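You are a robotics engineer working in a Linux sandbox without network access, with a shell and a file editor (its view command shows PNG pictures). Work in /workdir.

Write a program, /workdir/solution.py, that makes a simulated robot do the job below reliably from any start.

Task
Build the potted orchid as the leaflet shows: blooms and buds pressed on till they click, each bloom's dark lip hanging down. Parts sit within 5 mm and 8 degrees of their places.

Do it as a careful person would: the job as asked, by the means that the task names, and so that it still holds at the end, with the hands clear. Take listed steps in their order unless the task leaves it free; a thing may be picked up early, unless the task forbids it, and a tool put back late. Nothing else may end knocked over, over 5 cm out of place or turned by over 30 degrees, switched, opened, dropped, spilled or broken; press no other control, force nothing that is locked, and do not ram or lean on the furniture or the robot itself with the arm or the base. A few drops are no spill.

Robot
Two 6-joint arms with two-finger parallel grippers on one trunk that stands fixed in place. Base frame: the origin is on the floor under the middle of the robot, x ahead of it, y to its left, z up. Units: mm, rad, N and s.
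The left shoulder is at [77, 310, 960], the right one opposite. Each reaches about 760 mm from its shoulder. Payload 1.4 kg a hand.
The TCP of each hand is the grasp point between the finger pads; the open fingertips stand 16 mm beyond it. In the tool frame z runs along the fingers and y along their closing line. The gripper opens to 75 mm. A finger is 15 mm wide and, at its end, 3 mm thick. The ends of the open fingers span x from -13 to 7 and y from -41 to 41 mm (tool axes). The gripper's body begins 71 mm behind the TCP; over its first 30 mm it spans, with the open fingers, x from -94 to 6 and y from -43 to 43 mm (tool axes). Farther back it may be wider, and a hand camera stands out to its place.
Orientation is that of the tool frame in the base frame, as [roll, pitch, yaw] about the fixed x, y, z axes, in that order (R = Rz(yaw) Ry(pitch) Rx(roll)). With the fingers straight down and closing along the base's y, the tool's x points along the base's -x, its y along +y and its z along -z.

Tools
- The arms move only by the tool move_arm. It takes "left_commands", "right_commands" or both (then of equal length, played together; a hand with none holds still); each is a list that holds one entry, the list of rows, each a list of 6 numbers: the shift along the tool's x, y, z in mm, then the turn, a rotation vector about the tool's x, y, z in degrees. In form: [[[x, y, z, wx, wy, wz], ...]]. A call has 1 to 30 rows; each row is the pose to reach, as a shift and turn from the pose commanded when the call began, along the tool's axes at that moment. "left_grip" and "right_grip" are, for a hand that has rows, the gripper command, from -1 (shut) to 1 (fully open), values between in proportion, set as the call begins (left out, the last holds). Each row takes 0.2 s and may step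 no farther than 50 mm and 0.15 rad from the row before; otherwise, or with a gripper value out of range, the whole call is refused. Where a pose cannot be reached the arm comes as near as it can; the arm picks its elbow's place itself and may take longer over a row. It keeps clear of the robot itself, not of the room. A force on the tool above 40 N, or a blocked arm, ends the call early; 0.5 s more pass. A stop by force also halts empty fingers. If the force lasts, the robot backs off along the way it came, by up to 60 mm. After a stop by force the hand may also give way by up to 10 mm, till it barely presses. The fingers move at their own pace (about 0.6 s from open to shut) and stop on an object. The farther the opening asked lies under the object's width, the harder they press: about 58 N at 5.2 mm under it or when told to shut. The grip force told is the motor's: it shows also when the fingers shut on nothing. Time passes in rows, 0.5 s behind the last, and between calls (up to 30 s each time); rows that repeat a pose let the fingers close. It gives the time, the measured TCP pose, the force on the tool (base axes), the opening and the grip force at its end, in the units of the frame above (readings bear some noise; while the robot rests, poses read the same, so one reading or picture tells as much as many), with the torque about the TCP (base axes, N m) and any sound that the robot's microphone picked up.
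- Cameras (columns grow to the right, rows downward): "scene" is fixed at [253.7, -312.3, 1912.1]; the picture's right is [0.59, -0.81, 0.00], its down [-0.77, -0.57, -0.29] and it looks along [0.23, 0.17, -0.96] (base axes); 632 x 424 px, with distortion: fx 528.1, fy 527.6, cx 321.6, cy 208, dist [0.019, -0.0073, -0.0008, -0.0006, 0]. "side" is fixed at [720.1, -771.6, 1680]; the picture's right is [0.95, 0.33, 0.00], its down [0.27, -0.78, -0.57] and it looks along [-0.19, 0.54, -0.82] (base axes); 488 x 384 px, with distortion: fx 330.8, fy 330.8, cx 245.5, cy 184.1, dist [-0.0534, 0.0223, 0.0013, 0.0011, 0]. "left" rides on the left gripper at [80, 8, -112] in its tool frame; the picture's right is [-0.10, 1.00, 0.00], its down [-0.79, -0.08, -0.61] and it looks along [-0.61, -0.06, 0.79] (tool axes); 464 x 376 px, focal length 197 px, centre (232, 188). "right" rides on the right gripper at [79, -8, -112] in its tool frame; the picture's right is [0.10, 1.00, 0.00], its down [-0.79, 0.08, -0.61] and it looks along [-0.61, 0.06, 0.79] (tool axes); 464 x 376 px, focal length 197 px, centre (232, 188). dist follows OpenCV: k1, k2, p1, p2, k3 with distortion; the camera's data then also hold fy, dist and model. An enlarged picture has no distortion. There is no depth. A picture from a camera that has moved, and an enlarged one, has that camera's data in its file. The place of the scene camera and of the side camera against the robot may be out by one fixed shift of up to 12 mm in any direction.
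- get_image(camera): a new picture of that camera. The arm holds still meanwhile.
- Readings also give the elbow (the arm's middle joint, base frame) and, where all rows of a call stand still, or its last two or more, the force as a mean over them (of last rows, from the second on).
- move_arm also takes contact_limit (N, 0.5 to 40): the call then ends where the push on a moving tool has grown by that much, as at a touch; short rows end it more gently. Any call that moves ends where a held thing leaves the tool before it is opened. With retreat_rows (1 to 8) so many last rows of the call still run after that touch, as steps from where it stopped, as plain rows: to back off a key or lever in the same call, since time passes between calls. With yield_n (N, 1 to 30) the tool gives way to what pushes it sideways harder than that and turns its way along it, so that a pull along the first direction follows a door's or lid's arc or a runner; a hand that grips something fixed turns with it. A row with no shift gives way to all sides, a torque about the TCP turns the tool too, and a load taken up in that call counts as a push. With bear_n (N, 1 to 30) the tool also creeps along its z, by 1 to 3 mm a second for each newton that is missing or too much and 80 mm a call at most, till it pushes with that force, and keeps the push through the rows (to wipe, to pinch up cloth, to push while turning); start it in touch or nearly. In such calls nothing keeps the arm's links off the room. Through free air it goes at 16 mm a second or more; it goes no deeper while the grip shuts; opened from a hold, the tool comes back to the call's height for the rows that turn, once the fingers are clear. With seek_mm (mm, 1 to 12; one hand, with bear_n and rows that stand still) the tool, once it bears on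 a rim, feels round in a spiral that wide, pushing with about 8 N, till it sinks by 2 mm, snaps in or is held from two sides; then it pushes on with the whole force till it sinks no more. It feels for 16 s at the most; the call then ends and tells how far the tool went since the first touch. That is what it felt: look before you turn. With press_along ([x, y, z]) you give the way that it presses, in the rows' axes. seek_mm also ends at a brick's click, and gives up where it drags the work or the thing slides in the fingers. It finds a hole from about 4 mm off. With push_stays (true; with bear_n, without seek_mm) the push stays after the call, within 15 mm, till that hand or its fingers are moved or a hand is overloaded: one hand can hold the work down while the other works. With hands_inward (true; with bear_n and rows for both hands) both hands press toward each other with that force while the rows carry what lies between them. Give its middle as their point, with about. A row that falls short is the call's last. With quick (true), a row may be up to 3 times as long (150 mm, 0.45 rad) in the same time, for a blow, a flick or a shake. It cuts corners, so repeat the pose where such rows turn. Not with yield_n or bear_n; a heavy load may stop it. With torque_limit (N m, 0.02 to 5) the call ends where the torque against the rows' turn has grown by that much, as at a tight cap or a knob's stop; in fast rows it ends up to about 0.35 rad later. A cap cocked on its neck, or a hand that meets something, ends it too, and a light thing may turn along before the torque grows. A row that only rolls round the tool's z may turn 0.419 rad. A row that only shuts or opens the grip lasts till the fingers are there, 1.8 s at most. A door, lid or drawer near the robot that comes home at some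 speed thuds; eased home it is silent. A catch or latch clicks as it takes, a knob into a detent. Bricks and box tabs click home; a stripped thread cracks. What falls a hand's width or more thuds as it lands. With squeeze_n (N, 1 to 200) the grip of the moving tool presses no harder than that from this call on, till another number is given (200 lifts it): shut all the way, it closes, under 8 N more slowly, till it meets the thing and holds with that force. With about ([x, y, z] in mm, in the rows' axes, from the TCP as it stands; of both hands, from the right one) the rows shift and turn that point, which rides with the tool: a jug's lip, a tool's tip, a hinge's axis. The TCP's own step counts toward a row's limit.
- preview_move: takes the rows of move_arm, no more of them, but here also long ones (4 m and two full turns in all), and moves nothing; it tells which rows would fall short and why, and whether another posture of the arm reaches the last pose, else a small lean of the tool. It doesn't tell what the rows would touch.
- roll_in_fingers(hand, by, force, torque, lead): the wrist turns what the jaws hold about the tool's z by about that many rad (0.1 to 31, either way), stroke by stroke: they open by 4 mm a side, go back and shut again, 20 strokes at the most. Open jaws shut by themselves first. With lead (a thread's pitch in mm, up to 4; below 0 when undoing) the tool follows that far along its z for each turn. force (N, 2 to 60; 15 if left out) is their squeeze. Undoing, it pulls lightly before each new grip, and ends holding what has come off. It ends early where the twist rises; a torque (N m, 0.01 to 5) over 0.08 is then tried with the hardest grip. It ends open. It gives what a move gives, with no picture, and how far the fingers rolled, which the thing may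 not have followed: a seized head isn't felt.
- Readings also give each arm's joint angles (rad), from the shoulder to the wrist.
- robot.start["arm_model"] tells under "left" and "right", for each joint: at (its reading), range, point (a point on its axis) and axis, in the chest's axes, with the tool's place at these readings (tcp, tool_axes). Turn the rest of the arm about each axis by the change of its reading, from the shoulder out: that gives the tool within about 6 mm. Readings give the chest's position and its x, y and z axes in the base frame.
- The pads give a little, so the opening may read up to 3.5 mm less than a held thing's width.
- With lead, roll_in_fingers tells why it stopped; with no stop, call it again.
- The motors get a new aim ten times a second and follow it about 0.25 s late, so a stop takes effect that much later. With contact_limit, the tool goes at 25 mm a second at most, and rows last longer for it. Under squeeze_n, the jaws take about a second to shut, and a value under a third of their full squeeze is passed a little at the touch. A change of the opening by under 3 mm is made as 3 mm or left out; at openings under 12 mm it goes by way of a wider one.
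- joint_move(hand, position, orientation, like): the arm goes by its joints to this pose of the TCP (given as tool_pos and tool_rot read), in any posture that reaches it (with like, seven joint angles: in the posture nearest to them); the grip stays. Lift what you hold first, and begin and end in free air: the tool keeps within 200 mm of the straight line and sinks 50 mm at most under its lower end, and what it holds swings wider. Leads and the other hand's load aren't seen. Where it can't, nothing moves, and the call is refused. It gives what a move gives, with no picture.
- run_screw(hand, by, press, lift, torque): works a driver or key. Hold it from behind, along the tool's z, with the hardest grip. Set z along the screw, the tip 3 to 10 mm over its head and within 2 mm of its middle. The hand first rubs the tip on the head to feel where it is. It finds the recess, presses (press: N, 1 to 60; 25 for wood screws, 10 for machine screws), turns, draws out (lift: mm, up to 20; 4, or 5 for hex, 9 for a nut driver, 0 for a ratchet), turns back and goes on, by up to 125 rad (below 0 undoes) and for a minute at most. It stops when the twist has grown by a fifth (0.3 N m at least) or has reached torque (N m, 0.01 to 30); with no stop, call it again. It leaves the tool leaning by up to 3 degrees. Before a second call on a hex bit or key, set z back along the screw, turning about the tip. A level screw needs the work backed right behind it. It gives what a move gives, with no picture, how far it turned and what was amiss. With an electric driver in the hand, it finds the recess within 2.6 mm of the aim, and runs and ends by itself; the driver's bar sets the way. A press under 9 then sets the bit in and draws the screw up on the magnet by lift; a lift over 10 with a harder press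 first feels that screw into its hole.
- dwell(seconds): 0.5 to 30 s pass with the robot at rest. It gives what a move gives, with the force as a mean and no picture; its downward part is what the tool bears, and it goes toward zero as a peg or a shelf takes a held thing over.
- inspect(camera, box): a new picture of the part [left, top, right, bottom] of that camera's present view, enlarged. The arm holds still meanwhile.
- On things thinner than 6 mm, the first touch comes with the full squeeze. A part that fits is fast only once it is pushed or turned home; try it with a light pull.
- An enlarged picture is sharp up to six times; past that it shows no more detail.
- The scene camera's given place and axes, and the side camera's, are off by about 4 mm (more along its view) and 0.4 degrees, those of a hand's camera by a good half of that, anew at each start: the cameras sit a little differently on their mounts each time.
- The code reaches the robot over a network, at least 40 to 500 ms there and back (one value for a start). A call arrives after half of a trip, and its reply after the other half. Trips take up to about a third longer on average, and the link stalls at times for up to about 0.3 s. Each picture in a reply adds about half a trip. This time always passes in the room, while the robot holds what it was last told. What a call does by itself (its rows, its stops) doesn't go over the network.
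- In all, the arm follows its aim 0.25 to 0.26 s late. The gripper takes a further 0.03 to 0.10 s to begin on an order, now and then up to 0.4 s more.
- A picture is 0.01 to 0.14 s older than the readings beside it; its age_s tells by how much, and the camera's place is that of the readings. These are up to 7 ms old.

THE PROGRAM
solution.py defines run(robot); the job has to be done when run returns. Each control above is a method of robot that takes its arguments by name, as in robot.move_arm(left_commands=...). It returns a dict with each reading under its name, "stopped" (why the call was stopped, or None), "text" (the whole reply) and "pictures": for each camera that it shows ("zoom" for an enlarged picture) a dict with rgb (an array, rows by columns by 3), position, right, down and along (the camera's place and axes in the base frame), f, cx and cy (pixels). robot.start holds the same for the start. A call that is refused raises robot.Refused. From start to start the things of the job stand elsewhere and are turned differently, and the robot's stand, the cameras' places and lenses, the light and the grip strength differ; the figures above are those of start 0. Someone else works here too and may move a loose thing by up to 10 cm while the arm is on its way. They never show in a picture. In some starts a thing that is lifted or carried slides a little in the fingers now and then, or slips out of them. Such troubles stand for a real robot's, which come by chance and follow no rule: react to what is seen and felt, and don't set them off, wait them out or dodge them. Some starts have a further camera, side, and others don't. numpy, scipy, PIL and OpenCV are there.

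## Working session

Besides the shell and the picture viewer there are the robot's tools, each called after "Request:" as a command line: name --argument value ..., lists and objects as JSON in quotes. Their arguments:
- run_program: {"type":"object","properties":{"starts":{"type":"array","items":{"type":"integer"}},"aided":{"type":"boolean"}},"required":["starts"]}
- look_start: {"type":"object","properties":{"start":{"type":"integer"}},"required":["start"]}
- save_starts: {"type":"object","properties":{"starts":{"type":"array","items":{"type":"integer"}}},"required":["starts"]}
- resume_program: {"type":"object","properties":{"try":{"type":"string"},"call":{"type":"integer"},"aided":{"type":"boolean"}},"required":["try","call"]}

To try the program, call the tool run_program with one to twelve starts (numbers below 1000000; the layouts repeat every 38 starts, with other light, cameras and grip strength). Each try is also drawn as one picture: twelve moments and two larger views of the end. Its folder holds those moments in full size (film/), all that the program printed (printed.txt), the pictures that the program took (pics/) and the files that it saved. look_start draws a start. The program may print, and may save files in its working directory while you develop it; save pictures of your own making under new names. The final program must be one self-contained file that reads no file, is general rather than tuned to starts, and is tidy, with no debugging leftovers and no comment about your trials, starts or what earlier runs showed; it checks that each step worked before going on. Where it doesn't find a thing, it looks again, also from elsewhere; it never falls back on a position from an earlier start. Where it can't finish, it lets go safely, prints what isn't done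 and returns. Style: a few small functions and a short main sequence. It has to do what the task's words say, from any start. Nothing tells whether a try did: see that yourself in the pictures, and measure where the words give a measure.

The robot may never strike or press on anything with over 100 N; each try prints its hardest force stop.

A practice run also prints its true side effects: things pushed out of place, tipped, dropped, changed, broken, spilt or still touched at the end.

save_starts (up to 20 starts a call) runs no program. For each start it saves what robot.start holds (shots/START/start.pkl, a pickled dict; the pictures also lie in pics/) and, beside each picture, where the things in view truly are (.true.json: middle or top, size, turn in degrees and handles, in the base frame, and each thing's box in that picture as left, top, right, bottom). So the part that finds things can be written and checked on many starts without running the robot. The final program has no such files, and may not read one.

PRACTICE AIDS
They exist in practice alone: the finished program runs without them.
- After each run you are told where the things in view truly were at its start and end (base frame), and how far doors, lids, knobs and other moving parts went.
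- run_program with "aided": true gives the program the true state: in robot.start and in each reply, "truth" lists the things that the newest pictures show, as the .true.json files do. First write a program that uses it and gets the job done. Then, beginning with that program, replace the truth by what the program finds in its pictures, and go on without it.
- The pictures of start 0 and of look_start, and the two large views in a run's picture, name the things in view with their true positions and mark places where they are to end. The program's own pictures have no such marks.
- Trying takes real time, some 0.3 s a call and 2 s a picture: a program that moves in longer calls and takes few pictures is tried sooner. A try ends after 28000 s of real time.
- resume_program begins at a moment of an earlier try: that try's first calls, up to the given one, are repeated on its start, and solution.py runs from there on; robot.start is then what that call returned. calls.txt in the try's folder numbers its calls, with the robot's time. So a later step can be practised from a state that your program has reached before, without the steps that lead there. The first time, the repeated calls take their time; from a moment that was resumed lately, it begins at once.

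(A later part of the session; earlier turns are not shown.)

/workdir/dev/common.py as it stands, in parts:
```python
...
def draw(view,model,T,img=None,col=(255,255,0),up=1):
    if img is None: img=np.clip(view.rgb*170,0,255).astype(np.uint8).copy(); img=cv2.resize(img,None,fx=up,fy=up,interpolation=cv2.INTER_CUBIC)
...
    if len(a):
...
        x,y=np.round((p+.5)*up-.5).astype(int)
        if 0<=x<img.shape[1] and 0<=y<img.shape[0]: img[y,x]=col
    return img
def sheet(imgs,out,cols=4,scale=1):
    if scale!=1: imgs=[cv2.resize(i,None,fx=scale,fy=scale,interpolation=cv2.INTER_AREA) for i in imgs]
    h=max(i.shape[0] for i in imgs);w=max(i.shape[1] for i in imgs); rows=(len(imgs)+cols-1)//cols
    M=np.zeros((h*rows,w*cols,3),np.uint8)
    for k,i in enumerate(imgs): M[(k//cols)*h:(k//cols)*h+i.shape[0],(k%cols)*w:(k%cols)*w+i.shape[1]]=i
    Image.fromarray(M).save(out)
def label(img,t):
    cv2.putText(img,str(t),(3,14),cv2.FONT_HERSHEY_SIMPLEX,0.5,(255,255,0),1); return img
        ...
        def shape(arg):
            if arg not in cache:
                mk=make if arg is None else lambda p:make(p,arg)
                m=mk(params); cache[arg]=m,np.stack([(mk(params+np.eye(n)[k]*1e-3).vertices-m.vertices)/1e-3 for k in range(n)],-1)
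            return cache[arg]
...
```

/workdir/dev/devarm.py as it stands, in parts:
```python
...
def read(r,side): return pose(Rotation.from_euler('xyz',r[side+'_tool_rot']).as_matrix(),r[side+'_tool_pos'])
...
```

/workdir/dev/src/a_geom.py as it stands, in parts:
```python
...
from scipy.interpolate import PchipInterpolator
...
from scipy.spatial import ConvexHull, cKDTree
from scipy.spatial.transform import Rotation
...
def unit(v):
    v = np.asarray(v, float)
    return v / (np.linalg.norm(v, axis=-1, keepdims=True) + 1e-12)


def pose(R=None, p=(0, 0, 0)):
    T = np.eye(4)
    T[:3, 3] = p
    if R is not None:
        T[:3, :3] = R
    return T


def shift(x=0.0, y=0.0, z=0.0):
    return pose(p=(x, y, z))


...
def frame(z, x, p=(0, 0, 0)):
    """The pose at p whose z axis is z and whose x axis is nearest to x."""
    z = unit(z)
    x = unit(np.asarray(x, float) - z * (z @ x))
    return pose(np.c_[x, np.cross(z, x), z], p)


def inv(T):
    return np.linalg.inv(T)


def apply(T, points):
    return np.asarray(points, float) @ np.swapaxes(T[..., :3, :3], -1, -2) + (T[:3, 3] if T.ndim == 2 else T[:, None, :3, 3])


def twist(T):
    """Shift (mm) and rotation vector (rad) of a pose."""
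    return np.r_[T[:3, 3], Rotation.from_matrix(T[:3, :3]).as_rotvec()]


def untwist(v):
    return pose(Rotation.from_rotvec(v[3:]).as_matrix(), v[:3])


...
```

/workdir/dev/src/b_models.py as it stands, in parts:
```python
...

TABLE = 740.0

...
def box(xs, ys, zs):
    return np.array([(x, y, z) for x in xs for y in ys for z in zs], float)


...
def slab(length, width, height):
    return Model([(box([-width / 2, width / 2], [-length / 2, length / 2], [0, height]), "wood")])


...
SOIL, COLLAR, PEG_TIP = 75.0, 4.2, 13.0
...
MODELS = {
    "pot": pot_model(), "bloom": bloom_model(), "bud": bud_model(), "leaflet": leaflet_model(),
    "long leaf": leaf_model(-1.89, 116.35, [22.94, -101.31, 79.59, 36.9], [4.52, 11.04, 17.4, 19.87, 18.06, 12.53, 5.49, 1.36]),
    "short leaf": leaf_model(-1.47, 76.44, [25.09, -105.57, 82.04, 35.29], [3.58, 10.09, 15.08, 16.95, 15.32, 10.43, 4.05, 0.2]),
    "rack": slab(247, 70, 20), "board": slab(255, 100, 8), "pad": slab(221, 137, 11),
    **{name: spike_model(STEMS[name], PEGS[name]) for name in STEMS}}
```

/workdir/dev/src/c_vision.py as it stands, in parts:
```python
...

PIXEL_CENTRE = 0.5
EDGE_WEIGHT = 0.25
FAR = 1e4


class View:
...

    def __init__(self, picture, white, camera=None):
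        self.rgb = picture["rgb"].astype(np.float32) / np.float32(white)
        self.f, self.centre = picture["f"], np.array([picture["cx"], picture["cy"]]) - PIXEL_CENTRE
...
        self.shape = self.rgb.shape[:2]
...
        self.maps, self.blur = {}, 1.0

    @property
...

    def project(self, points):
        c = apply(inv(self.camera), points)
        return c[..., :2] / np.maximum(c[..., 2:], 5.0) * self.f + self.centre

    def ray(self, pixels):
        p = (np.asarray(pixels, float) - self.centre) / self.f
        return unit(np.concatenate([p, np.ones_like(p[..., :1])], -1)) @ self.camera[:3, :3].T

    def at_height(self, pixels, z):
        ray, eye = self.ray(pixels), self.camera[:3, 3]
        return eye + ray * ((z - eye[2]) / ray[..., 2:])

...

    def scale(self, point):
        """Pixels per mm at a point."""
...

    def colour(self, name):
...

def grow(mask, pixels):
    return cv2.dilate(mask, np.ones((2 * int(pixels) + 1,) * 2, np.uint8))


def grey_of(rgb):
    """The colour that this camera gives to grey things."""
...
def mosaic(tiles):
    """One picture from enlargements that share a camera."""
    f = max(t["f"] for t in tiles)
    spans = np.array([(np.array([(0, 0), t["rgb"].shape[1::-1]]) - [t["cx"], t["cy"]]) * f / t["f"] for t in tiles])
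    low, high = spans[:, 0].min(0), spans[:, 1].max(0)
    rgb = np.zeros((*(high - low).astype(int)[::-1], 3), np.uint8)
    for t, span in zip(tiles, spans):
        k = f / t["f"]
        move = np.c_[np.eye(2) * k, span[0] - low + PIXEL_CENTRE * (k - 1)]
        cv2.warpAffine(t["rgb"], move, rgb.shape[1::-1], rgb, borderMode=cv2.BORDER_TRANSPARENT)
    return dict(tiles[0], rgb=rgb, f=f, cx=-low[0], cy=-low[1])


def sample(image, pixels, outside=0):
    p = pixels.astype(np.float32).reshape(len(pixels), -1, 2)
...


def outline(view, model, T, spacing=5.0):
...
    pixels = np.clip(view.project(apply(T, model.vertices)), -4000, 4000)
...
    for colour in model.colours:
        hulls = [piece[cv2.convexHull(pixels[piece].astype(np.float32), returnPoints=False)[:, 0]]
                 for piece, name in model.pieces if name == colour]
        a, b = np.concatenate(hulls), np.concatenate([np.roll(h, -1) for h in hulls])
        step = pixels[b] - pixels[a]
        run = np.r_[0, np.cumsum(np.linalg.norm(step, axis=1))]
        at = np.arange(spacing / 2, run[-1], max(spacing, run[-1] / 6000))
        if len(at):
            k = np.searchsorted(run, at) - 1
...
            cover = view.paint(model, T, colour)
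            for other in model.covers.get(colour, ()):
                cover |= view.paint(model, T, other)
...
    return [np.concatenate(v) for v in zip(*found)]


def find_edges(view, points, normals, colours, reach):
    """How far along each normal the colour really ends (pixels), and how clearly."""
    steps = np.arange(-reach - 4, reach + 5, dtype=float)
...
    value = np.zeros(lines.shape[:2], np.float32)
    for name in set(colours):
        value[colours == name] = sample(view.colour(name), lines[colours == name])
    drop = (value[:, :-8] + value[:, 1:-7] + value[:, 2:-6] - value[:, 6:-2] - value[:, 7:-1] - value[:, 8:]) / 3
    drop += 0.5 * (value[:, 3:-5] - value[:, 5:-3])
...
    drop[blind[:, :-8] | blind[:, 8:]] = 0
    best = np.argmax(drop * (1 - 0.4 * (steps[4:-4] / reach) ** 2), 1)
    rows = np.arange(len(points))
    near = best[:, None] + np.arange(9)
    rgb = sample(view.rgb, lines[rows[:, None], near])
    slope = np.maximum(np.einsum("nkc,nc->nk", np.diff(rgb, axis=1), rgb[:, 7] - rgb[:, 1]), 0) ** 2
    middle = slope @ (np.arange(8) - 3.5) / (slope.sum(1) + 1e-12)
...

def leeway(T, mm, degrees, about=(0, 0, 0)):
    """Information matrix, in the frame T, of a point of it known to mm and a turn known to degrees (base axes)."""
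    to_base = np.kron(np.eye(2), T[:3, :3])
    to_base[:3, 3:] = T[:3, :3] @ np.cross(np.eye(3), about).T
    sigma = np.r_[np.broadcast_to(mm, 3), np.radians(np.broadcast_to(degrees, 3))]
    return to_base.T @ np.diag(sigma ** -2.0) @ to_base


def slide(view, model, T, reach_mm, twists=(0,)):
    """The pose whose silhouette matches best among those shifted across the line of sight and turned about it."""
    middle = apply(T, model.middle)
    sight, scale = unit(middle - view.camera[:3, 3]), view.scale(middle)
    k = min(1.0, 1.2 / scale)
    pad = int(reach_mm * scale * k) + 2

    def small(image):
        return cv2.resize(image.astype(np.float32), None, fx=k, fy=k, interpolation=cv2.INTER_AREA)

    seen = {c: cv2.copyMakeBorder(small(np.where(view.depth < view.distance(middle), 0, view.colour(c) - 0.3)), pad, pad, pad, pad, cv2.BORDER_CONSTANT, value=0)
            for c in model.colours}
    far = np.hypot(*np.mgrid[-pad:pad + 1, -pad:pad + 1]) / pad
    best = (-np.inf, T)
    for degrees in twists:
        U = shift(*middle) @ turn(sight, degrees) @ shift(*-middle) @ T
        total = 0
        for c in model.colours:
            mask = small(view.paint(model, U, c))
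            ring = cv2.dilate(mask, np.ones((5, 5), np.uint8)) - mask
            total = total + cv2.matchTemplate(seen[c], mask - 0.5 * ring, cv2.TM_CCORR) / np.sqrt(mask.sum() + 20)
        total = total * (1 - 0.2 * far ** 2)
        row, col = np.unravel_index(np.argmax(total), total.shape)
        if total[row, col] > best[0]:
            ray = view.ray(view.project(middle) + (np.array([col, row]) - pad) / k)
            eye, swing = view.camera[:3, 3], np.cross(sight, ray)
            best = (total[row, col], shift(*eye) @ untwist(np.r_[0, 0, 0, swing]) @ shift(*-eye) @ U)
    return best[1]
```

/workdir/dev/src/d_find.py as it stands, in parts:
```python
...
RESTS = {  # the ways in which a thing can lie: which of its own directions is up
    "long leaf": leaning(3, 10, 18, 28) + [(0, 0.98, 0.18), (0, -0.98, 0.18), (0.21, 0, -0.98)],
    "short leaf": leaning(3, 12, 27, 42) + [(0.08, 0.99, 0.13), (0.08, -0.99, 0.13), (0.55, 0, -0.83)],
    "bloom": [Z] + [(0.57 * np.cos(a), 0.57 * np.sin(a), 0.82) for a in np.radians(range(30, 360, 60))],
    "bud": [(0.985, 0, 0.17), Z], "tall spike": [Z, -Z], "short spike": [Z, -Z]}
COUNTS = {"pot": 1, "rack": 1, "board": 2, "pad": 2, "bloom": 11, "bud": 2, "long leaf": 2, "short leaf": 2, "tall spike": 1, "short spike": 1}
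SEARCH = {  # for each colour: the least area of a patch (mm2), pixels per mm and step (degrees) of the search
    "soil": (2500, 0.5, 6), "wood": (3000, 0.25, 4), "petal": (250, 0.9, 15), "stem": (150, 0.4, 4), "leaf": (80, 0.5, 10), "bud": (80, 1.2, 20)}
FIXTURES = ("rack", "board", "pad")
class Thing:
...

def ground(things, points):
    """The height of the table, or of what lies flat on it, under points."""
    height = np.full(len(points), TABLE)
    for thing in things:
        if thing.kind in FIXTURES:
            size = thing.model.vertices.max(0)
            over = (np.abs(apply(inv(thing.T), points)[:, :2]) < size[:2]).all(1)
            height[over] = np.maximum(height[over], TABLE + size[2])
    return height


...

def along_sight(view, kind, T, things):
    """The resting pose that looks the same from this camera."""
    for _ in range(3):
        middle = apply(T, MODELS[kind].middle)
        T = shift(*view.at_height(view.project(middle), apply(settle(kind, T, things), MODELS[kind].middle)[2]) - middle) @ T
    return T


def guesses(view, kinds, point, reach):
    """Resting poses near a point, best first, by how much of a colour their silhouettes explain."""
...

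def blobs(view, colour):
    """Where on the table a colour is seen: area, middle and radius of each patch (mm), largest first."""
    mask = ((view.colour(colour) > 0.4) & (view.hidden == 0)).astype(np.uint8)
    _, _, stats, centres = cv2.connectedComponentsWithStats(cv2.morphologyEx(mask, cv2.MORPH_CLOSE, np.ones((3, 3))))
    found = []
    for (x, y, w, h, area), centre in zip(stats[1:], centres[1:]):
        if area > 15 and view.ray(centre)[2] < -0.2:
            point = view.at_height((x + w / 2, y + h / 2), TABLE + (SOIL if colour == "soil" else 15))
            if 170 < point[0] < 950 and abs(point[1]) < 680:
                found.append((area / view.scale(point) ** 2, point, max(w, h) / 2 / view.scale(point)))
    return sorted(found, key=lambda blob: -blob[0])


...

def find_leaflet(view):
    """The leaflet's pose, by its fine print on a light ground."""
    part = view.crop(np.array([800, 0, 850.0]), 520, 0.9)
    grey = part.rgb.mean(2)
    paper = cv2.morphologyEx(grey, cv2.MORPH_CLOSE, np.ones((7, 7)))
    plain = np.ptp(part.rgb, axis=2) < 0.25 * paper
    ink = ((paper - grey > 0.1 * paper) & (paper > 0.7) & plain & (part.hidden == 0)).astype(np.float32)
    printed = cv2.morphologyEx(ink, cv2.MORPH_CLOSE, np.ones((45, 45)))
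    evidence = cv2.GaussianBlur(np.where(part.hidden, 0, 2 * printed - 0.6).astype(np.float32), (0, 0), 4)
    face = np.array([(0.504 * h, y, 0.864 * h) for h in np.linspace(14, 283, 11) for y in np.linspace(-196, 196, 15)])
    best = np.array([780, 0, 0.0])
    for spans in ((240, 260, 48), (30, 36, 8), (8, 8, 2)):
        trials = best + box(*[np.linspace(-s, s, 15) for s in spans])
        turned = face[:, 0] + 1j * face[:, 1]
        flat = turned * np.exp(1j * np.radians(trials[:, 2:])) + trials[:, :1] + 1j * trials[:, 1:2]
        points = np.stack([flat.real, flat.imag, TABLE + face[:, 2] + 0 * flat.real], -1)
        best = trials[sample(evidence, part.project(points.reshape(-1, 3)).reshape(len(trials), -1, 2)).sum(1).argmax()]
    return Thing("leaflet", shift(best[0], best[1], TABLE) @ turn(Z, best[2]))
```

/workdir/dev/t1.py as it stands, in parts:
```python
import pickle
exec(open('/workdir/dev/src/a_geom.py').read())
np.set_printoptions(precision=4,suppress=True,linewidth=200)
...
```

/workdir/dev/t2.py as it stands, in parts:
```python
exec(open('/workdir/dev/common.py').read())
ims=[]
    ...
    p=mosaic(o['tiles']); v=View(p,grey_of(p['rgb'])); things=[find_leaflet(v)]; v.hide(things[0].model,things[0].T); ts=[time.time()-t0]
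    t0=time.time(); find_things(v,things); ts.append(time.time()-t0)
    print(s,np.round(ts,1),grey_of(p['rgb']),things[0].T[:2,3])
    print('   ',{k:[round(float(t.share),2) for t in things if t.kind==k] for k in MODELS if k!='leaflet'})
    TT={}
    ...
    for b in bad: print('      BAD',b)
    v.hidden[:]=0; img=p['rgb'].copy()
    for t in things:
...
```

```bash
cd /workdir && python - <<'EOF'
import re
p='dev/src/c_vision.py'; s=open(p).read()
a=s.index('PIXEL_CENTRE = 0.5'); b=s.index('def grow(')
s=s[:a]+'''PIXEL_CENTRE = 0.5
EDGE_WEIGHT = 0.25
FAR = 1e4


class View:
    """An undistorted picture, its camera, maps of how well each pixel matches a colour, and the depth of what is in the way."""

    def __init__(self, picture, white, camera=None):
        self.rgb = picture["rgb"].astype(np.float32) / np.float32(white)
        self.f, self.centre = picture["f"], np.array([picture["cx"], picture["cy"]]) - PIXEL_CENTRE
        self.camera = camera_of(picture) if camera is None else camera
        self.doubt = np.array([0.7, 0.7, 0.7, 0.003, 0.003, 0.003])
        self.shape = self.rgb.shape[:2]
        self.depth = np.full(self.shape, FAR, np.float32)
        self.maps, self.blur = {}, 1.0

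    @property
    def hidden(self):
        return self.depth < FAR

    def project(self, points):
        c = apply(inv(self.camera), points)
        return c[..., :2] / np.maximum(c[..., 2:], 5.0) * self.f + self.centre

    def ray(self, pixels):
        p = (np.asarray(pixels, float) - self.centre) / self.f
        return unit(np.concatenate([p, np.ones_like(p[..., :1])], -1)) @ self.camera[:3, :3].T

    def at_height(self, pixels, z):
        ray, eye = self.ray(pixels), self.camera[:3, 3]
        return eye + ray * ((z - eye[2]) / ray[..., 2:])

    def distance(self, points):
        return np.maximum((points - self.camera[:3, 3]) @ self.camera[:3, 2], 20.0)

    def scale(self, point):
        """Pixels per mm at a point."""
        return self.f / self.distance(point)

    def colour(self, name):
        if name not in self.maps:
            r, g, b = cv2.split(cv2.GaussianBlur(self.rgb, (0, 0), self.blur))
            self.maps[name] = np.clip(COLOURS[name](r, g, b), 0, 1).astype(np.float32)
        return self.maps[name]

    def copy(self):
        twin = copy.copy(self)
        twin.depth = self.depth.copy()
        return twin

    def crop(self, point, radius, density=np.inf):
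        """The surroundings of a point, at no more than that many pixels per mm."""
        k = min(1.0, density / self.scale(point))
        half = int(radius * self.scale(point)) + 1
        corner = np.round(self.project(point)).astype(int) - half
        move, size = np.float32(np.c_[np.eye(2), -corner]), (2 * half, 2 * half)
        part, n = copy.copy(self), max(int(2 * half * k), 4)
        part.rgb = cv2.resize(cv2.warpAffine(self.rgb, move, size), (n, n), interpolation=cv2.INTER_AREA)
        part.depth = cv2.resize(cv2.warpAffine(self.depth, move, size, flags=cv2.INTER_NEAREST), (n, n), interpolation=cv2.INTER_NEAREST)
        part.f, part.centre = self.f * n / size[0], (self.centre - corner + 0.5) * n / size[0] - 0.5
        part.shape, part.maps, part.blur = (n, n), {}, max(self.blur * k, 0.3)
        return part

    def paint(self, model, T, colour=None):
        """The silhouette of a model, or of its pieces of one colour."""
        image = np.zeros(self.shape, np.uint8)
        pixels = np.round(np.clip(self.project(apply(T, model.vertices)), -4000, 4000) * 16).astype(np.int32)
        for piece, name in model.pieces:
            if colour in (None, name):
                cv2.fillConvexPoly(image, cv2.convexHull(pixels[piece]), 1, shift=4)
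        return image

    def hide(self, model, T, border=3):
        """Leave out all that a model's silhouette covers."""
        self.depth[grow(self.paint(model, T), border) > 0] = 0

    def cover(self, points, spacing):
        """Leave out what lies behind a surface, given as points that far apart."""
        pixels, distance = np.round(self.project(points)).astype(int), self.distance(points)
        inside = (pixels >= 0).all(1) & (pixels < self.shape[::-1]).all(1) & (distance > 30)
        if inside.any():
            layer = np.full(self.shape, FAR, np.float32)
            np.minimum.at(layer, (pixels[inside, 1], pixels[inside, 0]), distance[inside])
            size = 2 * int(0.8 * spacing * self.f / np.median(distance[inside])) + 3
            self.depth = np.minimum(self.depth, cv2.erode(layer, np.ones((size, size))))

    def cover_balls(self, balls):
        layer = np.full(self.shape, FAR, np.float32)
        for ball in balls[np.argsort(-self.distance(balls[:, :3]))]:
            distance, pixel = self.distance(ball[:3]), np.clip(self.project(ball[:3]), -9000, 9000)
            if distance > 20 + ball[3]:
                cv2.circle(layer, pixel.astype(int).tolist(), int(ball[3] * self.f / distance) + 1, distance - ball[3], -1)
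        self.depth = np.minimum(self.depth, layer)


def camera_of(picture):
    return pose(Rotation.from_matrix(np.c_[picture["right"], picture["down"], picture["along"]]).as_matrix(), picture["position"])


'''+s[b:]
a=s.index('def outline('); b=s.index('def leeway(')
s=s[:a]+'''def outline(view, model, T, spacing=5.0):
    """Points on the visible borders of a model's colours, in its own frame, with their outward normals and colours."""
    pixels = np.clip(view.project(apply(T, model.vertices)), -4000, 4000)
    found = [(np.zeros((0, 3)), np.zeros((0, 2)), np.zeros(0, str))]
    for colour in model.colours:
        hulls = [piece[cv2.convexHull(pixels[piece].astype(np.float32), returnPoints=False)[:, 0]]
                 for piece, name in model.pieces if name == colour]
        a, b = np.concatenate(hulls), np.concatenate([np.roll(h, -1) for h in hulls])
        step = pixels[b] - pixels[a]
        run = np.r_[0, np.cumsum(np.linalg.norm(step, axis=1))]
        at = np.arange(spacing / 2, run[-1], max(spacing, run[-1] / 6000))
        if len(at):
            k = np.searchsorted(run, at) - 1
            local = model.vertices[a[k]] + (model.vertices[b[k]] - model.vertices[a[k]]) * ((at - run[k]) / (run[k + 1] - run[k]))[:, None]
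            point, normal = view.project(apply(T, local)), unit(step[k, ::-1] * [1, -1])
            cover = view.paint(model, T, colour)
            for other in model.covers.get(colour, ()):
                cover |= view.paint(model, T, other)
            ahead = np.minimum(sample(view.depth, point + 3 * normal), sample(view.depth, point - 3 * normal))
            keep = (sample(cover, point + 2.2 * normal, 1) == 0) & (ahead > view.distance(apply(T, local)) - 2)
            found.append((local[keep], normal[keep], np.full(keep.sum(), colour)))
    return [np.concatenate(v) for v in zip(*found)]


def find_edges(view, points, normals, colours, reach):
    """How far along each normal the colour really ends (pixels), and how clearly."""
    steps = np.arange(-reach - 4, reach + 5, dtype=float)
    lines = view.project(points)[:, None] + normals[:, None] * steps[:, None]
    value = np.zeros(lines.shape[:2], np.float32)
    for name in set(colours):
        value[colours == name] = sample(view.colour(name), lines[colours == name])
    drop = (value[:, :-8] + value[:, 1:-7] + value[:, 2:-6] - value[:, 6:-2] - value[:, 7:-1] - value[:, 8:]) / 3
    drop += 0.5 * (value[:, 3:-5] - value[:, 5:-3])
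    blind = sample(view.depth, lines) < view.distance(points)[:, None] - 2
    drop[blind[:, :-8] | blind[:, 8:]] = 0
    best = np.argmax(drop * (1 - 0.4 * (steps[4:-4] / reach) ** 2), 1)
    rows = np.arange(len(points))
    near = best[:, None] + np.arange(9)
    rgb = sample(view.rgb, lines[rows[:, None], near])
    slope = np.maximum(np.einsum("nkc,nc->nk", np.diff(rgb, axis=1), rgb[:, 7] - rgb[:, 1]), 0) ** 2
    middle = slope @ (np.arange(8) - 3.5) / (slope.sum(1) + 1e-12)
    return steps[4:-4][best] + middle, drop[rows, best]


class Estimate:
    """The pose of a model as some views show it. prior: the information matrix of the first guess, in the model's frame."""

    def __init__(self, model, T, prior, views):
        self.model, self.T, self.guess, self.prior, self.views = model, T, T, prior, views
        self.share, self.covariance = 0.0, inv(prior)


class Edges:
    """The edges of one estimate in one view, as terms of a least-squares fit."""

    def __init__(self, estimate, view, reach):
        self.estimate, self.view, self.reach = estimate, view, reach
        self.local, self.normal, colour = outline(view, estimate.model, estimate.T)
        if len(self.local):
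            points = apply(estimate.T, self.local)
            offset, clear = find_edges(view, points, self.normal, colour, reach)
            self.target, self.clear = np.sum(view.project(points) * self.normal, 1) + offset, clear > 0.3

    def terms(self):
        """Information and pull for the model's and the camera's twist, with the outline free to swell a little."""
        view, T = self.view, self.estimate.T
        M = inv(view.camera) @ T
        c = apply(M, self.local)
        miss = self.target - np.sum(view.project(apply(T, self.local)) * self.normal, 1)
        slope = np.c_[self.normal, -np.sum(self.normal * c[:, :2], 1) / c[:, 2]] * (view.f / c[:, 2:])
        own = slope @ M[:3, :3]
        jac = np.c_[own, np.cross(self.local, own), -slope, -np.cross(c, slope), miss, np.ones(len(c))]
        weight = self.clear / (1 + (miss / max(self.reach / 3, 1.0)) ** 2) ** 2 * EDGE_WEIGHT
        self.hits = self.clear & (np.abs(miss) < np.maximum(1.5, 0.5 * view.f / c[:, 2]))
        A = jac.T @ (jac * weight[:, None])
        A = A[:13, :13] - np.outer(A[13, :13], A[13, :13]) / (A[13, 13] + 4)
        return A[:12, :12], A[:12, 12]


def fit(estimates, reaches=(16, 10, 6, 4, 3, 3)):
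    """Move the estimates onto their edges. All have the same views, each masked its own way; the cameras may shift a little."""
    for estimate in estimates:
        estimate.views = [copy.copy(view) for view in estimate.views]
    cameras = [view.camera for view in estimates[0].views]
    prior = block_diag(*[e.prior for e in estimates], *[np.diag(view.doubt ** -2.0) for view in estimates[0].views])
    for reach in reaches:
        edges = {(i, j + len(estimates)): Edges(e, view, reach) for i, e in enumerate(estimates) for j, view in enumerate(e.views)}
        edges = {key: edge for key, edge in edges.items() if len(edge.local) >= 6}
        for _ in range(3):
            back = [inv(e.T) @ e.guess for e in estimates] + [inv(v.camera) @ C for v, C in zip(estimates[0].views, cameras)]
            information, pull = prior.copy(), prior @ np.concatenate([twist(T) for T in back])
            for (i, j), edge in edges.items():
                rows = np.r_[6 * i:6 * i + 6, 6 * j:6 * j + 6]
                A, b = edge.terms()
                information[np.ix_(rows, rows)] += A
                pull[rows] += b
            steps = [untwist(v) for v in np.linalg.solve(information, pull).reshape(-1, 6)]
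            for estimate, step in zip(estimates, steps):
                estimate.T = estimate.T @ step
                for view, move in zip(estimate.views, steps[len(estimates):]):
                    view.camera = view.camera @ move
    for i, estimate in enumerate(estimates):
        hits = np.concatenate([edge.hits for key, edge in edges.items() if key[0] == i] + [np.zeros(6)])
        estimate.share, estimate.covariance = hits.mean(), inv(information)[6 * i:6 * i + 6, 6 * i:6 * i + 6]
    return estimates


'''+s[b:]
s=s.replace("small(np.where(view.hidden, 0, view.colour(c) - 0.3))","small(np.where(view.depth < view.distance(middle), 0, view.colour(c) - 0.3))")
open(p,'w').write(s)
p='dev/src/a_geom.py'; s=open(p).read()
s=s.replace("from scipy.spatial import","from scipy.linalg import block_diag\nfrom scipy.sparse.csgraph import dijkstra\nfrom scipy.spatial import")
open(p,'w').write(s)
p='dev/common.py'; s=open(p).read()
a=s.index('    a,b,t,n,c=outline(view,model,T,3)'); b=s.index('        x,y=np.round')
s=s[:a]+'''    a,n,c=outline(view,model,T,3)
    if len(a):
      for p in view.project(apply(T,a)):
'''+s[b:]
open(p,'w').write(s)
EOF
python -W ignore -c "
exec(open('dev/common.py').read())
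ims=[]
for s in (0,3,4,7,8,9):
    o=pickle.load(open(glob.glob(f'runs/013_start{s}/log.pkl')[0],'rb'))
    p=mosaic(o['tiles']); v=View(p,grey_of(p['rgb']))
    g=np.mgrid[1000:100:-2,750:-750:-2].transpose(1,2,0); P=np.concatenate([g,np.full(g.shape[:2]+(1,),748)],-1).astype(float)
    px=v.project(P); im=sample(p['rgb'],px); w=sample(v.colour('wood'),px)
    ims.append(label(np.r_[im,np.repeat((w*255).astype(np.uint8)[...,None],3,2)],s))
sheet(ims,'pics/a.png',3,0.7)
"
```

```text
(no output)
```

View /workdir/pics/a.png

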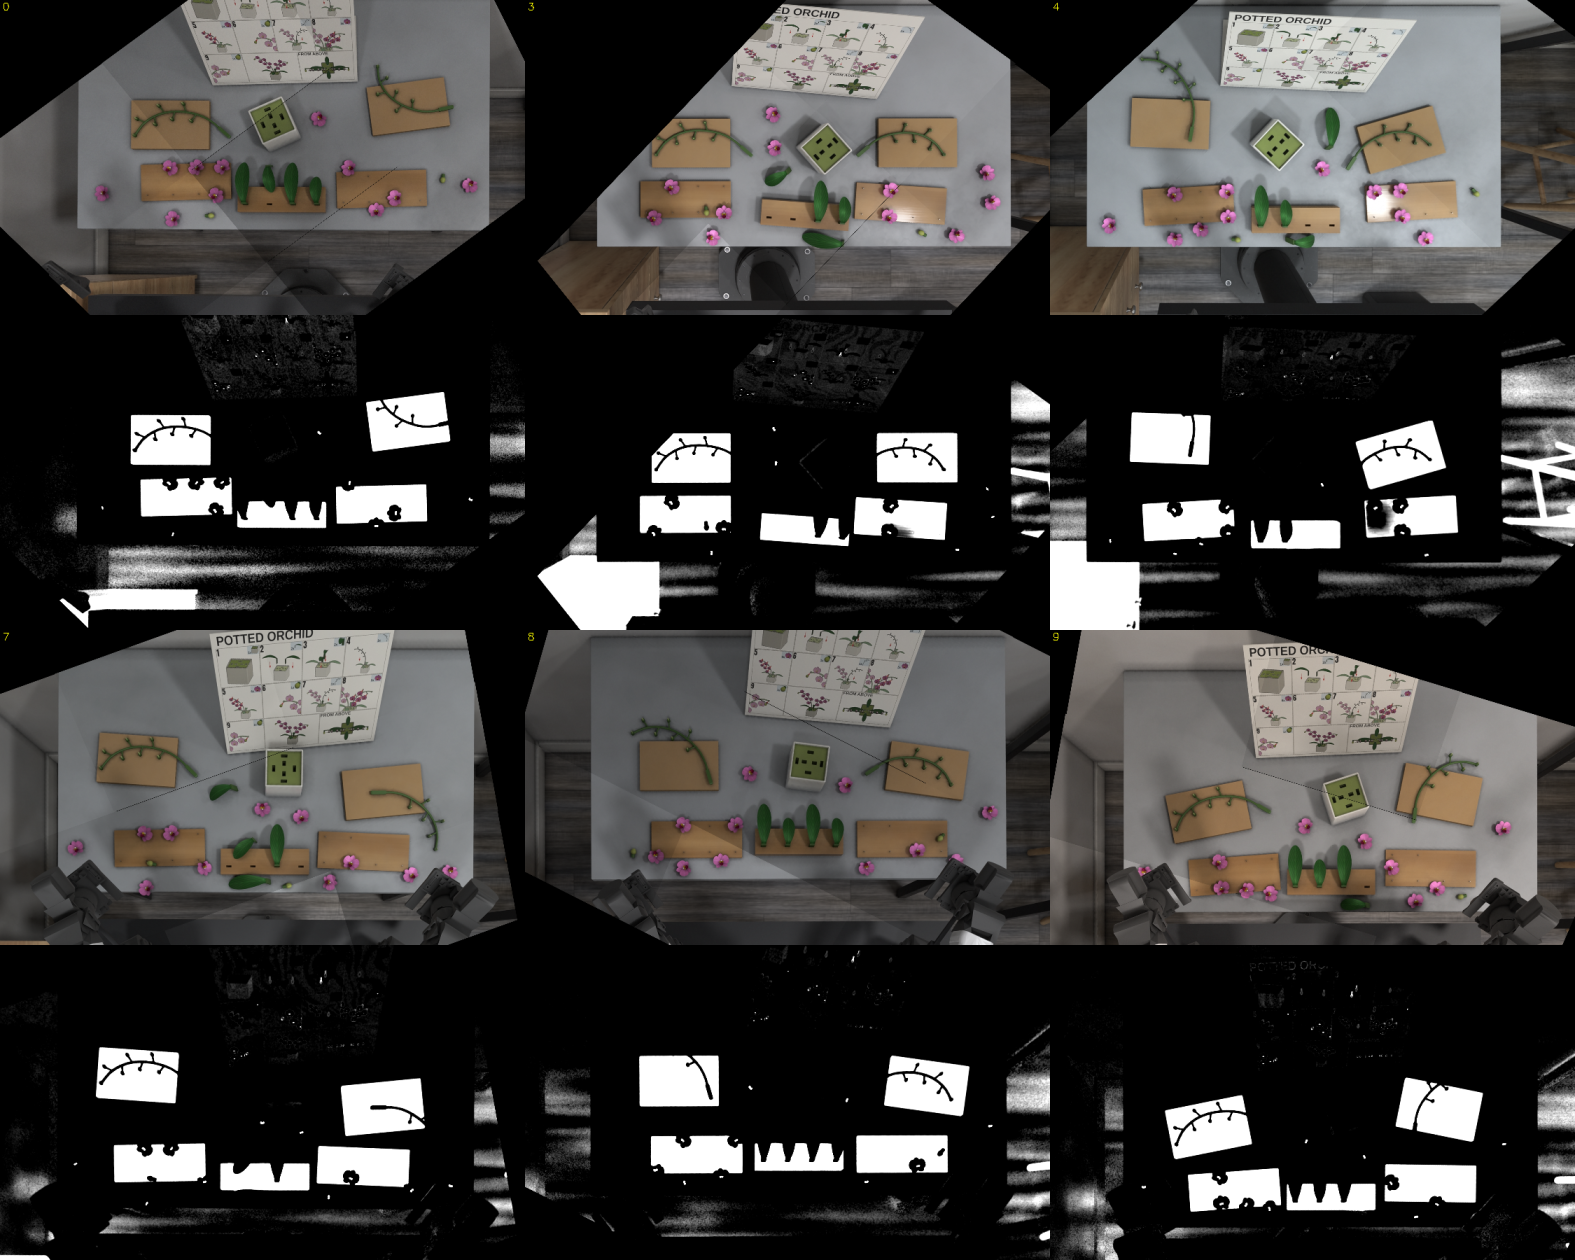

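```bash
cd /workdir && python - <<'EOF'
p='dev/src/d_find.py'; s=open(p).read()
a=s.index('def ground('); b=s.index('def along_sight(')
s=s[:a]+'''def ground(things, points, margin=0.0):
    """The height of the table, or of what lies flat on it, under points."""
    height = np.full(points.shape[:-1], TABLE)
    for thing in things:
        if thing.kind in FIXTURES:
            size, local = thing.model.vertices.max(0), apply(inv(thing.T), points)
            over = (np.abs(local[..., 0]) < size[0] + margin) & (np.abs(local[..., 1]) < size[1] + margin)
            height[over] = np.maximum(height[over], TABLE + size[2])
    return height


def settle(kind, T, things):
    """The pose lowered or raised until the thing rests on what is under it."""
    points = apply(T, MODELS[kind].vertices)
    if kind == "pot" or kind in FIXTURES:
        return shift(z=TABLE - T[2, 3]) @ T
    if "leaf" in kind and T[2, 2] > 0.995 and ground(things, T[None, :3, 3])[0] > TABLE + 15:
        return shift(z=TABLE + 3 - T[2, 3]) @ T
    if "leaf" in kind:
        points = points[points[:, 2] < points[:, 2].min() + 4]
        return shift(z=ground(things, points).min() - points[:, 2].min()) @ T
    if "spike" in kind:
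        return shift(z=np.percentile(ground(things, points), 80) - points[:, 2].min()) @ T
    return shift(z=ground(things, T[None, :3, 3])[0] - points[:, 2].min()) @ T


'''+s[b:]
a=s.index('def blobs('); b=s.index('def find_leaflet(')
s=s[:a]+'''def blobs(view, colour, table):
    """Where on the table a colour is seen: area, middle and radius of each patch (mm), largest first."""
    mask = ((view.colour(colour) > 0.4) & ~view.hidden).astype(np.uint8)
    _, _, stats, centres = cv2.connectedComponentsWithStats(cv2.morphologyEx(mask, cv2.MORPH_CLOSE, np.ones((3, 3))))
    found = []
    for (x, y, w, h, area), centre in zip(stats[1:], centres[1:]):
        if area > 15 and view.ray(centre)[2] < -0.2:
            point = view.at_height((x + w / 2, y + h / 2), TABLE + (SOIL if colour == "soil" else 15))
            if inside(table, point) > (25 if colour == "wood" else -20):
                found.append((area / view.scale(point) ** 2, point, max(w, h) / 2 / view.scale(point)))
    return sorted(found, key=lambda blob: -blob[0])


def recognise(view, kinds, point, reach, things):
    """The thing of these kinds that lies near a point, and how well it matches (0 to 1)."""
    ranked, options = guesses(view, kinds, point, reach), []
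    for score, kind, T in ranked[:3]:
        if score > max(0.7 * ranked[0][0], 0):
            model, T = MODELS[kind], along_sight(view, kind, T, things)
            part, tilt = view.crop(apply(T, model.middle), model.radius + 15, 1 if kind in FIXTURES else 3), 5 if kind in RESTS else 0.1
            prior = leeway(T, (8, 8, tilt / 2), (tilt, tilt, 10), model.middle)
            found, = fit([Estimate(model, T, prior, [part])], (8, 6, 4, 3, 3))
            odd = 0.85 if found.T[2, 2] < -0.5 else 1
            options.append((odd * (found.share + 0.2) * (1 + score / ranked[0][0]) / 2.4, Thing(kind, found.T)))
    return max(options, key=lambda option: option[0], default=(0, None))


def find_colour(view, colour, things, table):
    """Add the things of one colour that a view shows and that are still missing; they are then left out of the view."""
    tried = []
    while len(tried) < 8:
        kinds = [k for k, n in COUNTS.items() if MODELS[k].colours[0] == colour and sum(t.kind == k for t in things) < n]
        fresh = [(point, radius) for area, point, radius in blobs(view, colour, table)
                 if area > SEARCH[colour][0] and all(np.linalg.norm(point - p) > 3 for p in tried)]
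        if not fresh or not kinds:
            return
        point, radius = fresh[0]
        size = max(MODELS[k].radius for k in kinds)
        match, thing = recognise(view, kinds, point, np.clip(max(radius - 0.4 * size, size - radius), 10, 250), things)
        if match > 0.55:
            things.append(thing)
            thing.share = match
            view.hide(thing.model, thing.T, 1.5 * view.scale(point))
        else:
            tried.append(point)


def find_things(view, things, table):
    """Add what is missing from a list of things."""
    for thing in things:
        if thing.kind not in FIXTURES:
            view.hide(thing.model, thing.T, (15 if thing.kind == "leaflet" else 3) * view.scale(thing.middle))
    for colour in SEARCH:
        find_colour(view.copy() if colour == "wood" else view, colour, things, table)


def inside(table, points):
    """How far points lie inside the table's edges."""
    return np.minimum(points[..., :2] - table[0], table[1] - points[..., :2]).min(-1)


def find_table(view):
    """The table's corners (least and greatest x and y): a light top of known size that stands square to the robot."""
    xs, ys = np.arange(150.0, 800, 2), np.arange(-760.0, 760, 2)
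    pixels = view.project(box(xs, ys, [TABLE])).reshape(len(xs), len(ys), 2)
    grey = np.log(sample(cv2.GaussianBlur(view.rgb.mean(2), (0, 0), 1.5), pixels, np.nan) + 0.05)
    row = np.nan_to_num(np.nanmedian((grey[4:] - grey[:-4])[:, 150:-150], axis=1))[:150].argmax() + 2
    across = np.abs(np.nan_to_num(np.nanmedian((grey[:, 4:] - grey[:, :-4])[row + 10:], axis=0)))
    across = cv2.blur(across[None], (7, 1))[0]
    column = (across[:-TABLE_SIZE[1] // 2] + across[TABLE_SIZE[1] // 2:]).argmax() + 2
    return np.array([xs[row], ys[column]]) + [(0, 0), TABLE_SIZE]


'''+s[b:]
s=s.replace("(part.hidden == 0)","~part.hidden")
open(p,'w').write(s)
p='dev/src/b_models.py'; s=open(p).read()
s=s.replace("TABLE = 740.0","TABLE, TABLE_SIZE = 740.0, (680, 1180)")
open(p,'w').write(s)
p='dev/src/c_vision.py'; s=open(p).read()
s=s.replace("borderMode=cv2.BORDER_TRANSPARENT)","cv2.INTER_LINEAR, cv2.BORDER_TRANSPARENT)")
s=s.replace('''    return dict(tiles[0], rgb=rgb''','''    seams = rgb.max(2) == 0
    rgb[seams] = cv2.dilate(rgb, np.ones((5, 5)))[seams]
    return dict(tiles[0], rgb=rgb''')
open(p,'w').write(s)
p='dev/t2.py'; s=open(p).read()
s=s.replace("t0=time.time(); find_things(v,things)","t0=time.time(); table=find_table(v); find_things(v,things,table)")
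s=s.replace("print(s,np.round(ts,1),grey_of(p['rgb']),things[0].T[:2,3])","print(s,np.round(ts,1),table.ravel(),things[0].T[:2,3]); pickle.dump(([(t.kind,t.T) for t in things],table),open(f'/workdir/dev/layout{s}.pkl','wb'))")
s=s.replace("print('   ',{k:[round(float(t.share),2) for t in things if t.kind==k] for k in MODELS if k!='leaflet'})","print('   missing',{k:n-sum(t.kind==k for t in things) for k,n in COUNTS.items() if sum(t.kind==k for t in things)<n},'low',[(t.kind,round(t.share,2)) for t in things[1:] if t.share<0.8])")
s=s.replace("v.hidden[:]=0; img=p['rgb'].copy()","img=p['rgb'].copy(); cv2.polylines(img,[v.project(box(table[:,0],table[:,1],[TABLE])[[0,1,3,2]]).astype(np.int32)],True,(0,255,0),3)")
open(p,'w').write(s)
EOF
python -W ignore dev/t2.py 0 1 2 3 4 6 7 8 9 10 2>&1 | cut -c1-220
```

```text
0 [0.4 6.5] [ 344. -648. 1024.  532.] [752.29 -60.  ]
   missing {} low [('board', np.float64(0.58)), ('board', np.float64(0.63)), ('rack', np.float64(0.77)), ('bud', np.float64(0.66)), ('bud', np.float64(0.63))]
1 [0.3 6.2] [ 342. -588. 1022.  592.] [787.71 -40.  ]
   missing {} low [('board', np.float64(0.57)), ('board', np.float64(0.55)), ('rack', np.float64(0.58)), ('bloom', np.float64(0.79)), ('bud', np.float64(0.73)), ('bud', np.float64(0.58))]
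2 [0.3 6.1] [ 256. -590.  936.  590.] [696.29 -61.71]
   missing {'board': 1, 'bud': 1} low [('pad', np.float64(0.77)), ('board', np.float64(0.65)), ('pad', np.float64(0.74)), ('rack', np.float64(0.73)), ('long leaf', np.float64(0.64)), ('bud', np.float64(0.79))]
      BAD ('short orchid leaf', (289.0, -121.0, 762.0), 10, (array([ 298., -118.,  765.]), 9))
      BAD ('orchid bloom', (410.0, 182.0, 757.0), 0, (array([421., 183., 750.]), 0))
      BAD ('orchid bloom', (341.0, 332.0, 757.0), 0, (array([350., 332., 750.]), 1))
      BAD ('orchid bloom', (415.0, 330.0, 757.0), 0, (array([424., 328., 750.]), 0))
      BAD ('orchid bud', (273.0, 430.0, 747.0), 80, (array([ 276., -175.,  747.]), 80))
3 [0.3 6.5] [ 292. -636.  972.  544.] [736.29 -52.57]
   missing {'board': 1} low [('board', np.float64(0.64)), ('short leaf', np.float64(0.78)), ('bud', np.float64(0.66)), ('bud', np.float64(0.77))]
      BAD ('long orchid leaf', (433.0, -87.0, 770.0), 3, (array([425., -88., 750.]), 10))
      BAD ('orchid bloom', (399.0, 180.0, 757.0), 0, (array([395., 182., 750.]), 1))
      BAD ('orchid bloom', (385.0, 377.0, 757.0), 0, (array([380., 378., 750.]), 1))
      BAD ('orchid bloom', (473.0, 328.0, 757.0), 0, (array([468., 329., 750.]), 1))
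      BAD ('orchid bud', (403.0, 231.0, 755.0), 80, (array([398., 233., 747.]), 80))
4 [0.3 6.1] [ 292. -538.  972.  642.] [745.71  51.43]
   missing {'board': 1} low [('board', np.float64(0.64)), ('bloom', np.float64(0.78)), ('bloom', np.float64(0.78)), ('bloom', np.float64(0.78)), ('bloom', np.float64(0.76)), ('bud', np.float64(0.73)), ('bud', np.float64(
      BAD ('long orchid leaf', (644.0, -50.0, 750.0), 18, (array([637., -44., 758.]), 17))
      BAD ('tall flower spike', (738.0, 417.0, 758.0), 5, (array([730., 417., 748.]), 2))
      BAD ('orchid bloom', (390.0, 241.0, 757.0), 0, (array([384., 242., 750.]), 1))
      BAD ('orchid bloom', (464.0, 245.0, 757.0), 0, (array([458., 248., 750.]), 1))
      BAD ('orchid bloom', (456.0, 393.0, 757.0), 0, (array([449., 393., 750.]), 1))
6 [0.3 5.9] [ 304. -626.  984.  554.] [745.71 -75.43]
   missing {} low [('board', np.float64(0.7)), ('rack', np.float64(0.7)), ('bud', np.float64(0.78))]
      BAD ('short flower spike', (564.0, -380.0, 756.0), 6, (array([ 570., -374.,  760.]), 5))
7 [0.3 6.3] [ 252. -608.  932.  572.] [ 668.57 -111.43]
   missing {'board': 1} low [('pad', np.float64(0.73)), ('pad', np.float64(0.71)), ('board', np.float64(0.56)), ('rack', np.float64(0.68)), ('bloom', np.float64(0.74)), ('bud', np.float64(0.72)), ('bud', np.float64(0.75)
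      BAD ('short flower spike', (451.0, -404.0, 756.0), 6, (array([ 454., -410.,  759.]), 6))
      BAD ('orchid bloom', (411.0, 266.0, 757.0), 0, (array([420., 263., 750.]), 0))
      BAD ('orchid bloom', (410.0, 340.0, 757.0), 0, (array([419., 334., 750.]), 1))
      BAD ('orchid bud', (326.0, 323.0, 755.0), 80, (array([333., 318., 747.]), 80))
8 [0.3 6.3] [ 290. -624.  970.  556.] [734.   -79.43]
   missing {'board': 1, 'bloom': 1, 'bud': 1} low [('pad', np.float64(0.77)), ('board', np.float64(0.68)), ('rack', np.float64(0.62)), ('bud', np.float64(0.77))]
      BAD ('long orchid leaf', (443.0, 56.0, 770.0), 3, (array([433.,  72., 778.]), 6))
      BAD ('orchid bloom', (447.0, 134.0, 757.0), 0, (array([444., 151., 750.]), 0))
      BAD ('orchid bloom', (359.0, 360.0, 757.0), 0, (array([351., 375., 750.]), 1))
      BAD ('orchid bloom', (447.0, 282.0, 757.0), 0, (array([444., 296., 750.]), 1))
      BAD ('orchid bloom', (342.0, -498.0, 749.0), 0, (array([ 370., -364.,  758.]), 0))
9 [0.3 6.5] [ 198. -642.  878.  538.] [638.57 -44.57]
   missing {'board': 2, 'bloom': 1, 'bud': 1} low [('rack', np.float64(0.76)), ('bud', np.float64(0.73))]
      BAD ('orchid bloom', (258.0, 189.0, 757.0), 0, (array([255., 186., 750.]), 1))
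      BAD ('orchid bloom', (309.0, 483.0, 749.0), 0, (array([338., 263., 750.]), 0))
      BAD ('orchid bloom', (265.0, 261.0, 757.0), 0, (array([265., 260., 750.]), 0))
      BAD ('orchid bloom', (339.0, 266.0, 757.0), 0, (array([338., 263., 750.]), 0))
      BAD ('orchid bud', (283.0, 408.0, 747.0), 80, (array([ 239., -425.,  747.]), 81))
      BAD ('orchid bloom', (322.0, -222.0, 757.0), 0, (array([ 322., -225.,  750.]), 1))
10 [0.3 5.5] [ 208. -540.  888.  640.] [639.71 -33.14]
   missing {'board': 1, 'bloom': 1} low [('pad', np.float64(0.66)), ('pad', np.float64(0.8)), ('board', np.float64(0.66)), ('bloom', np.float64(0.77)), ('bloom', np.float64(0.78)), ('bud', np.float64(0.77)), ('bud', np.f
      BAD ('long orchid leaf', (325.0, 16.0, 770.0), 3, (array([334.,  22., 778.]), 7))
      BAD ('orchid bloom', (347.0, 234.0, 757.0), 0, (array([359., 237., 750.]), 0))
      BAD ('orchid bloom', (246.0, 434.0, 749.0), 0, (array([358., 382., 750.]), 0))
      BAD ('orchid bloom', (347.0, 308.0, 757.0), 0, (array([358., 311., 750.]), 0))
      BAD ('orchid bloom', (347.0, 382.0, 757.0), 0, (array([358., 382., 750.]), 0))
```

```bash
cd /workdir && python -W ignore -c "
exec(open('dev/common.py').read())
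for s in (0,1,2,3,4,6,7,8,9,10):
    o=pickle.load(open(glob.glob(f'runs/013_start{s}/log.pkl')[0],'rb'))
    p=mosaic(o['tiles']); v=View(p,grey_of(p['rgb'])); tb=find_table(v)
    P=box(np.arange(tb[0,0],tb[1,0]),np.arange(tb[0,1]+10,tb[1,1]-10),[748]); px=v.project(P).reshape(680,-1,2)
    w=(sample(v.colour('wood'),px)>0.5).astype(np.uint8); w=cv2.morphologyEx(w,cv2.MORPH_OPEN,np.ones((3,3)))
    n,lab,st,_=cv2.connectedComponentsWithStats(w); out=[]
    for i in range(1,n):
        if st[i,4]>9000:
            r=cv2.minAreaRect(np.argwhere(lab==i).astype(np.float32)); out.append((int(r[0][1]+tb[0,1]),int(max(r[1])),int(min(r[1]))))
    print(s,sorted(out),int(v.camera[2,3]))
"
```

```text
0 [(-446, 175, 90), (-425, 225, 143), (-349, 259, 105), (-64, 254, 76), (208, 260, 106), (253, 227, 141)] 1912
1 [(-334, 227, 144), (-302, 259, 106), (-6, 255, 78), (267, 262, 107), (308, 231, 143)] 2254
2 [(-358, 174, 99), (-331, 229, 143), (-307, 261, 107), (-24, 254, 77), (283, 261, 107), (351, 226, 145)] 2183
3 [(-379, 229, 140), (-331, 261, 106), (-59, 254, 77), (266, 224, 102), (282, 259, 106)] 1878
4 [(-290, 262, 107), (-261, 230, 143), (39, 255, 81), (344, 260, 107), (397, 226, 142)] 1902
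6 [(-356, 214, 143), (-349, 260, 107), (-13, 171, 84), (233, 262, 108), (268, 227, 142)] 1832
7 [(-353, 230, 144), (-296, 262, 107), (-16, 254, 79), (284, 261, 107), (348, 229, 145)] 1921
8 [(-406, 228, 145), (-336, 260, 106), (-42, 254, 79), (250, 260, 106), (300, 226, 144)] 2196
9 [(-398, 171, 143), (-346, 260, 106), (-62, 253, 77), (213, 260, 106), (288, 227, 143)] 1945
10 [(-266, 231, 143), (-240, 262, 106), (40, 256, 76), (380, 228, 145)] 1870
```

```bash
cd /workdir && python -W ignore -c "
exec(open('dev/common.py').read())
from itertools import product
data=[]
for s in (0,1,2,4,6,7,8,10):
    o=pickle.load(open(glob.glob(f'runs/013_start{s}/log.pkl')[0],'rb'))
    p=mosaic(o['tiles']); v=View(p,grey_of(p['rgb'])); L,tb=pickle.load(open(f'dev/layout{s}.pkl','rb'))
    for k,T in L:
        if k not in FIXTURES: v.hide(MODELS[k],T,3)
    for k,T in L:
        if k in FIXTURES: data.append((k,T,v.crop(T[:3,3],160,1.2)))
for k,(a,b,c) in (('rack',(251,72,20)),('board',(258,103,8)),('pad',(224,140,11))):
    R=[]
    for l,w,h in product((a-2,a,a+2),(b-2,b,b+2),(c-3,c,c+3) if k=='rack' else (c,)):
        m=slab(l,w,h); R.append((np.mean([fit([Estimate(m,T,leeway(T,(8,8,.1),(.1,.1,10)),[v])],(8,4,3))[0].share for kk,T,v in data if kk==k]).round(2),l,w,h))
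    print(k,sorted(R)[::-1][:4])
"
```

```text
rack [(np.float64(0.89), 249, 72, 17), (np.float64(0.84), 249, 72, 20), (np.float64(0.83), 251, 72, 20), (np.float64(0.83), 251, 72, 17)]
board [(np.float64(0.88), 260, 103, 8), (np.float64(0.85), 258, 103, 8), (np.float64(0.83), 256, 103, 8), (np.float64(0.8), 258, 105, 8)]
pad [(np.float64(0.9), 224, 138, 11), (np.float64(0.9), 222, 138, 11), (np.float64(0.86), 224, 140, 11), (np.float64(0.85), 226, 138, 11)]
```

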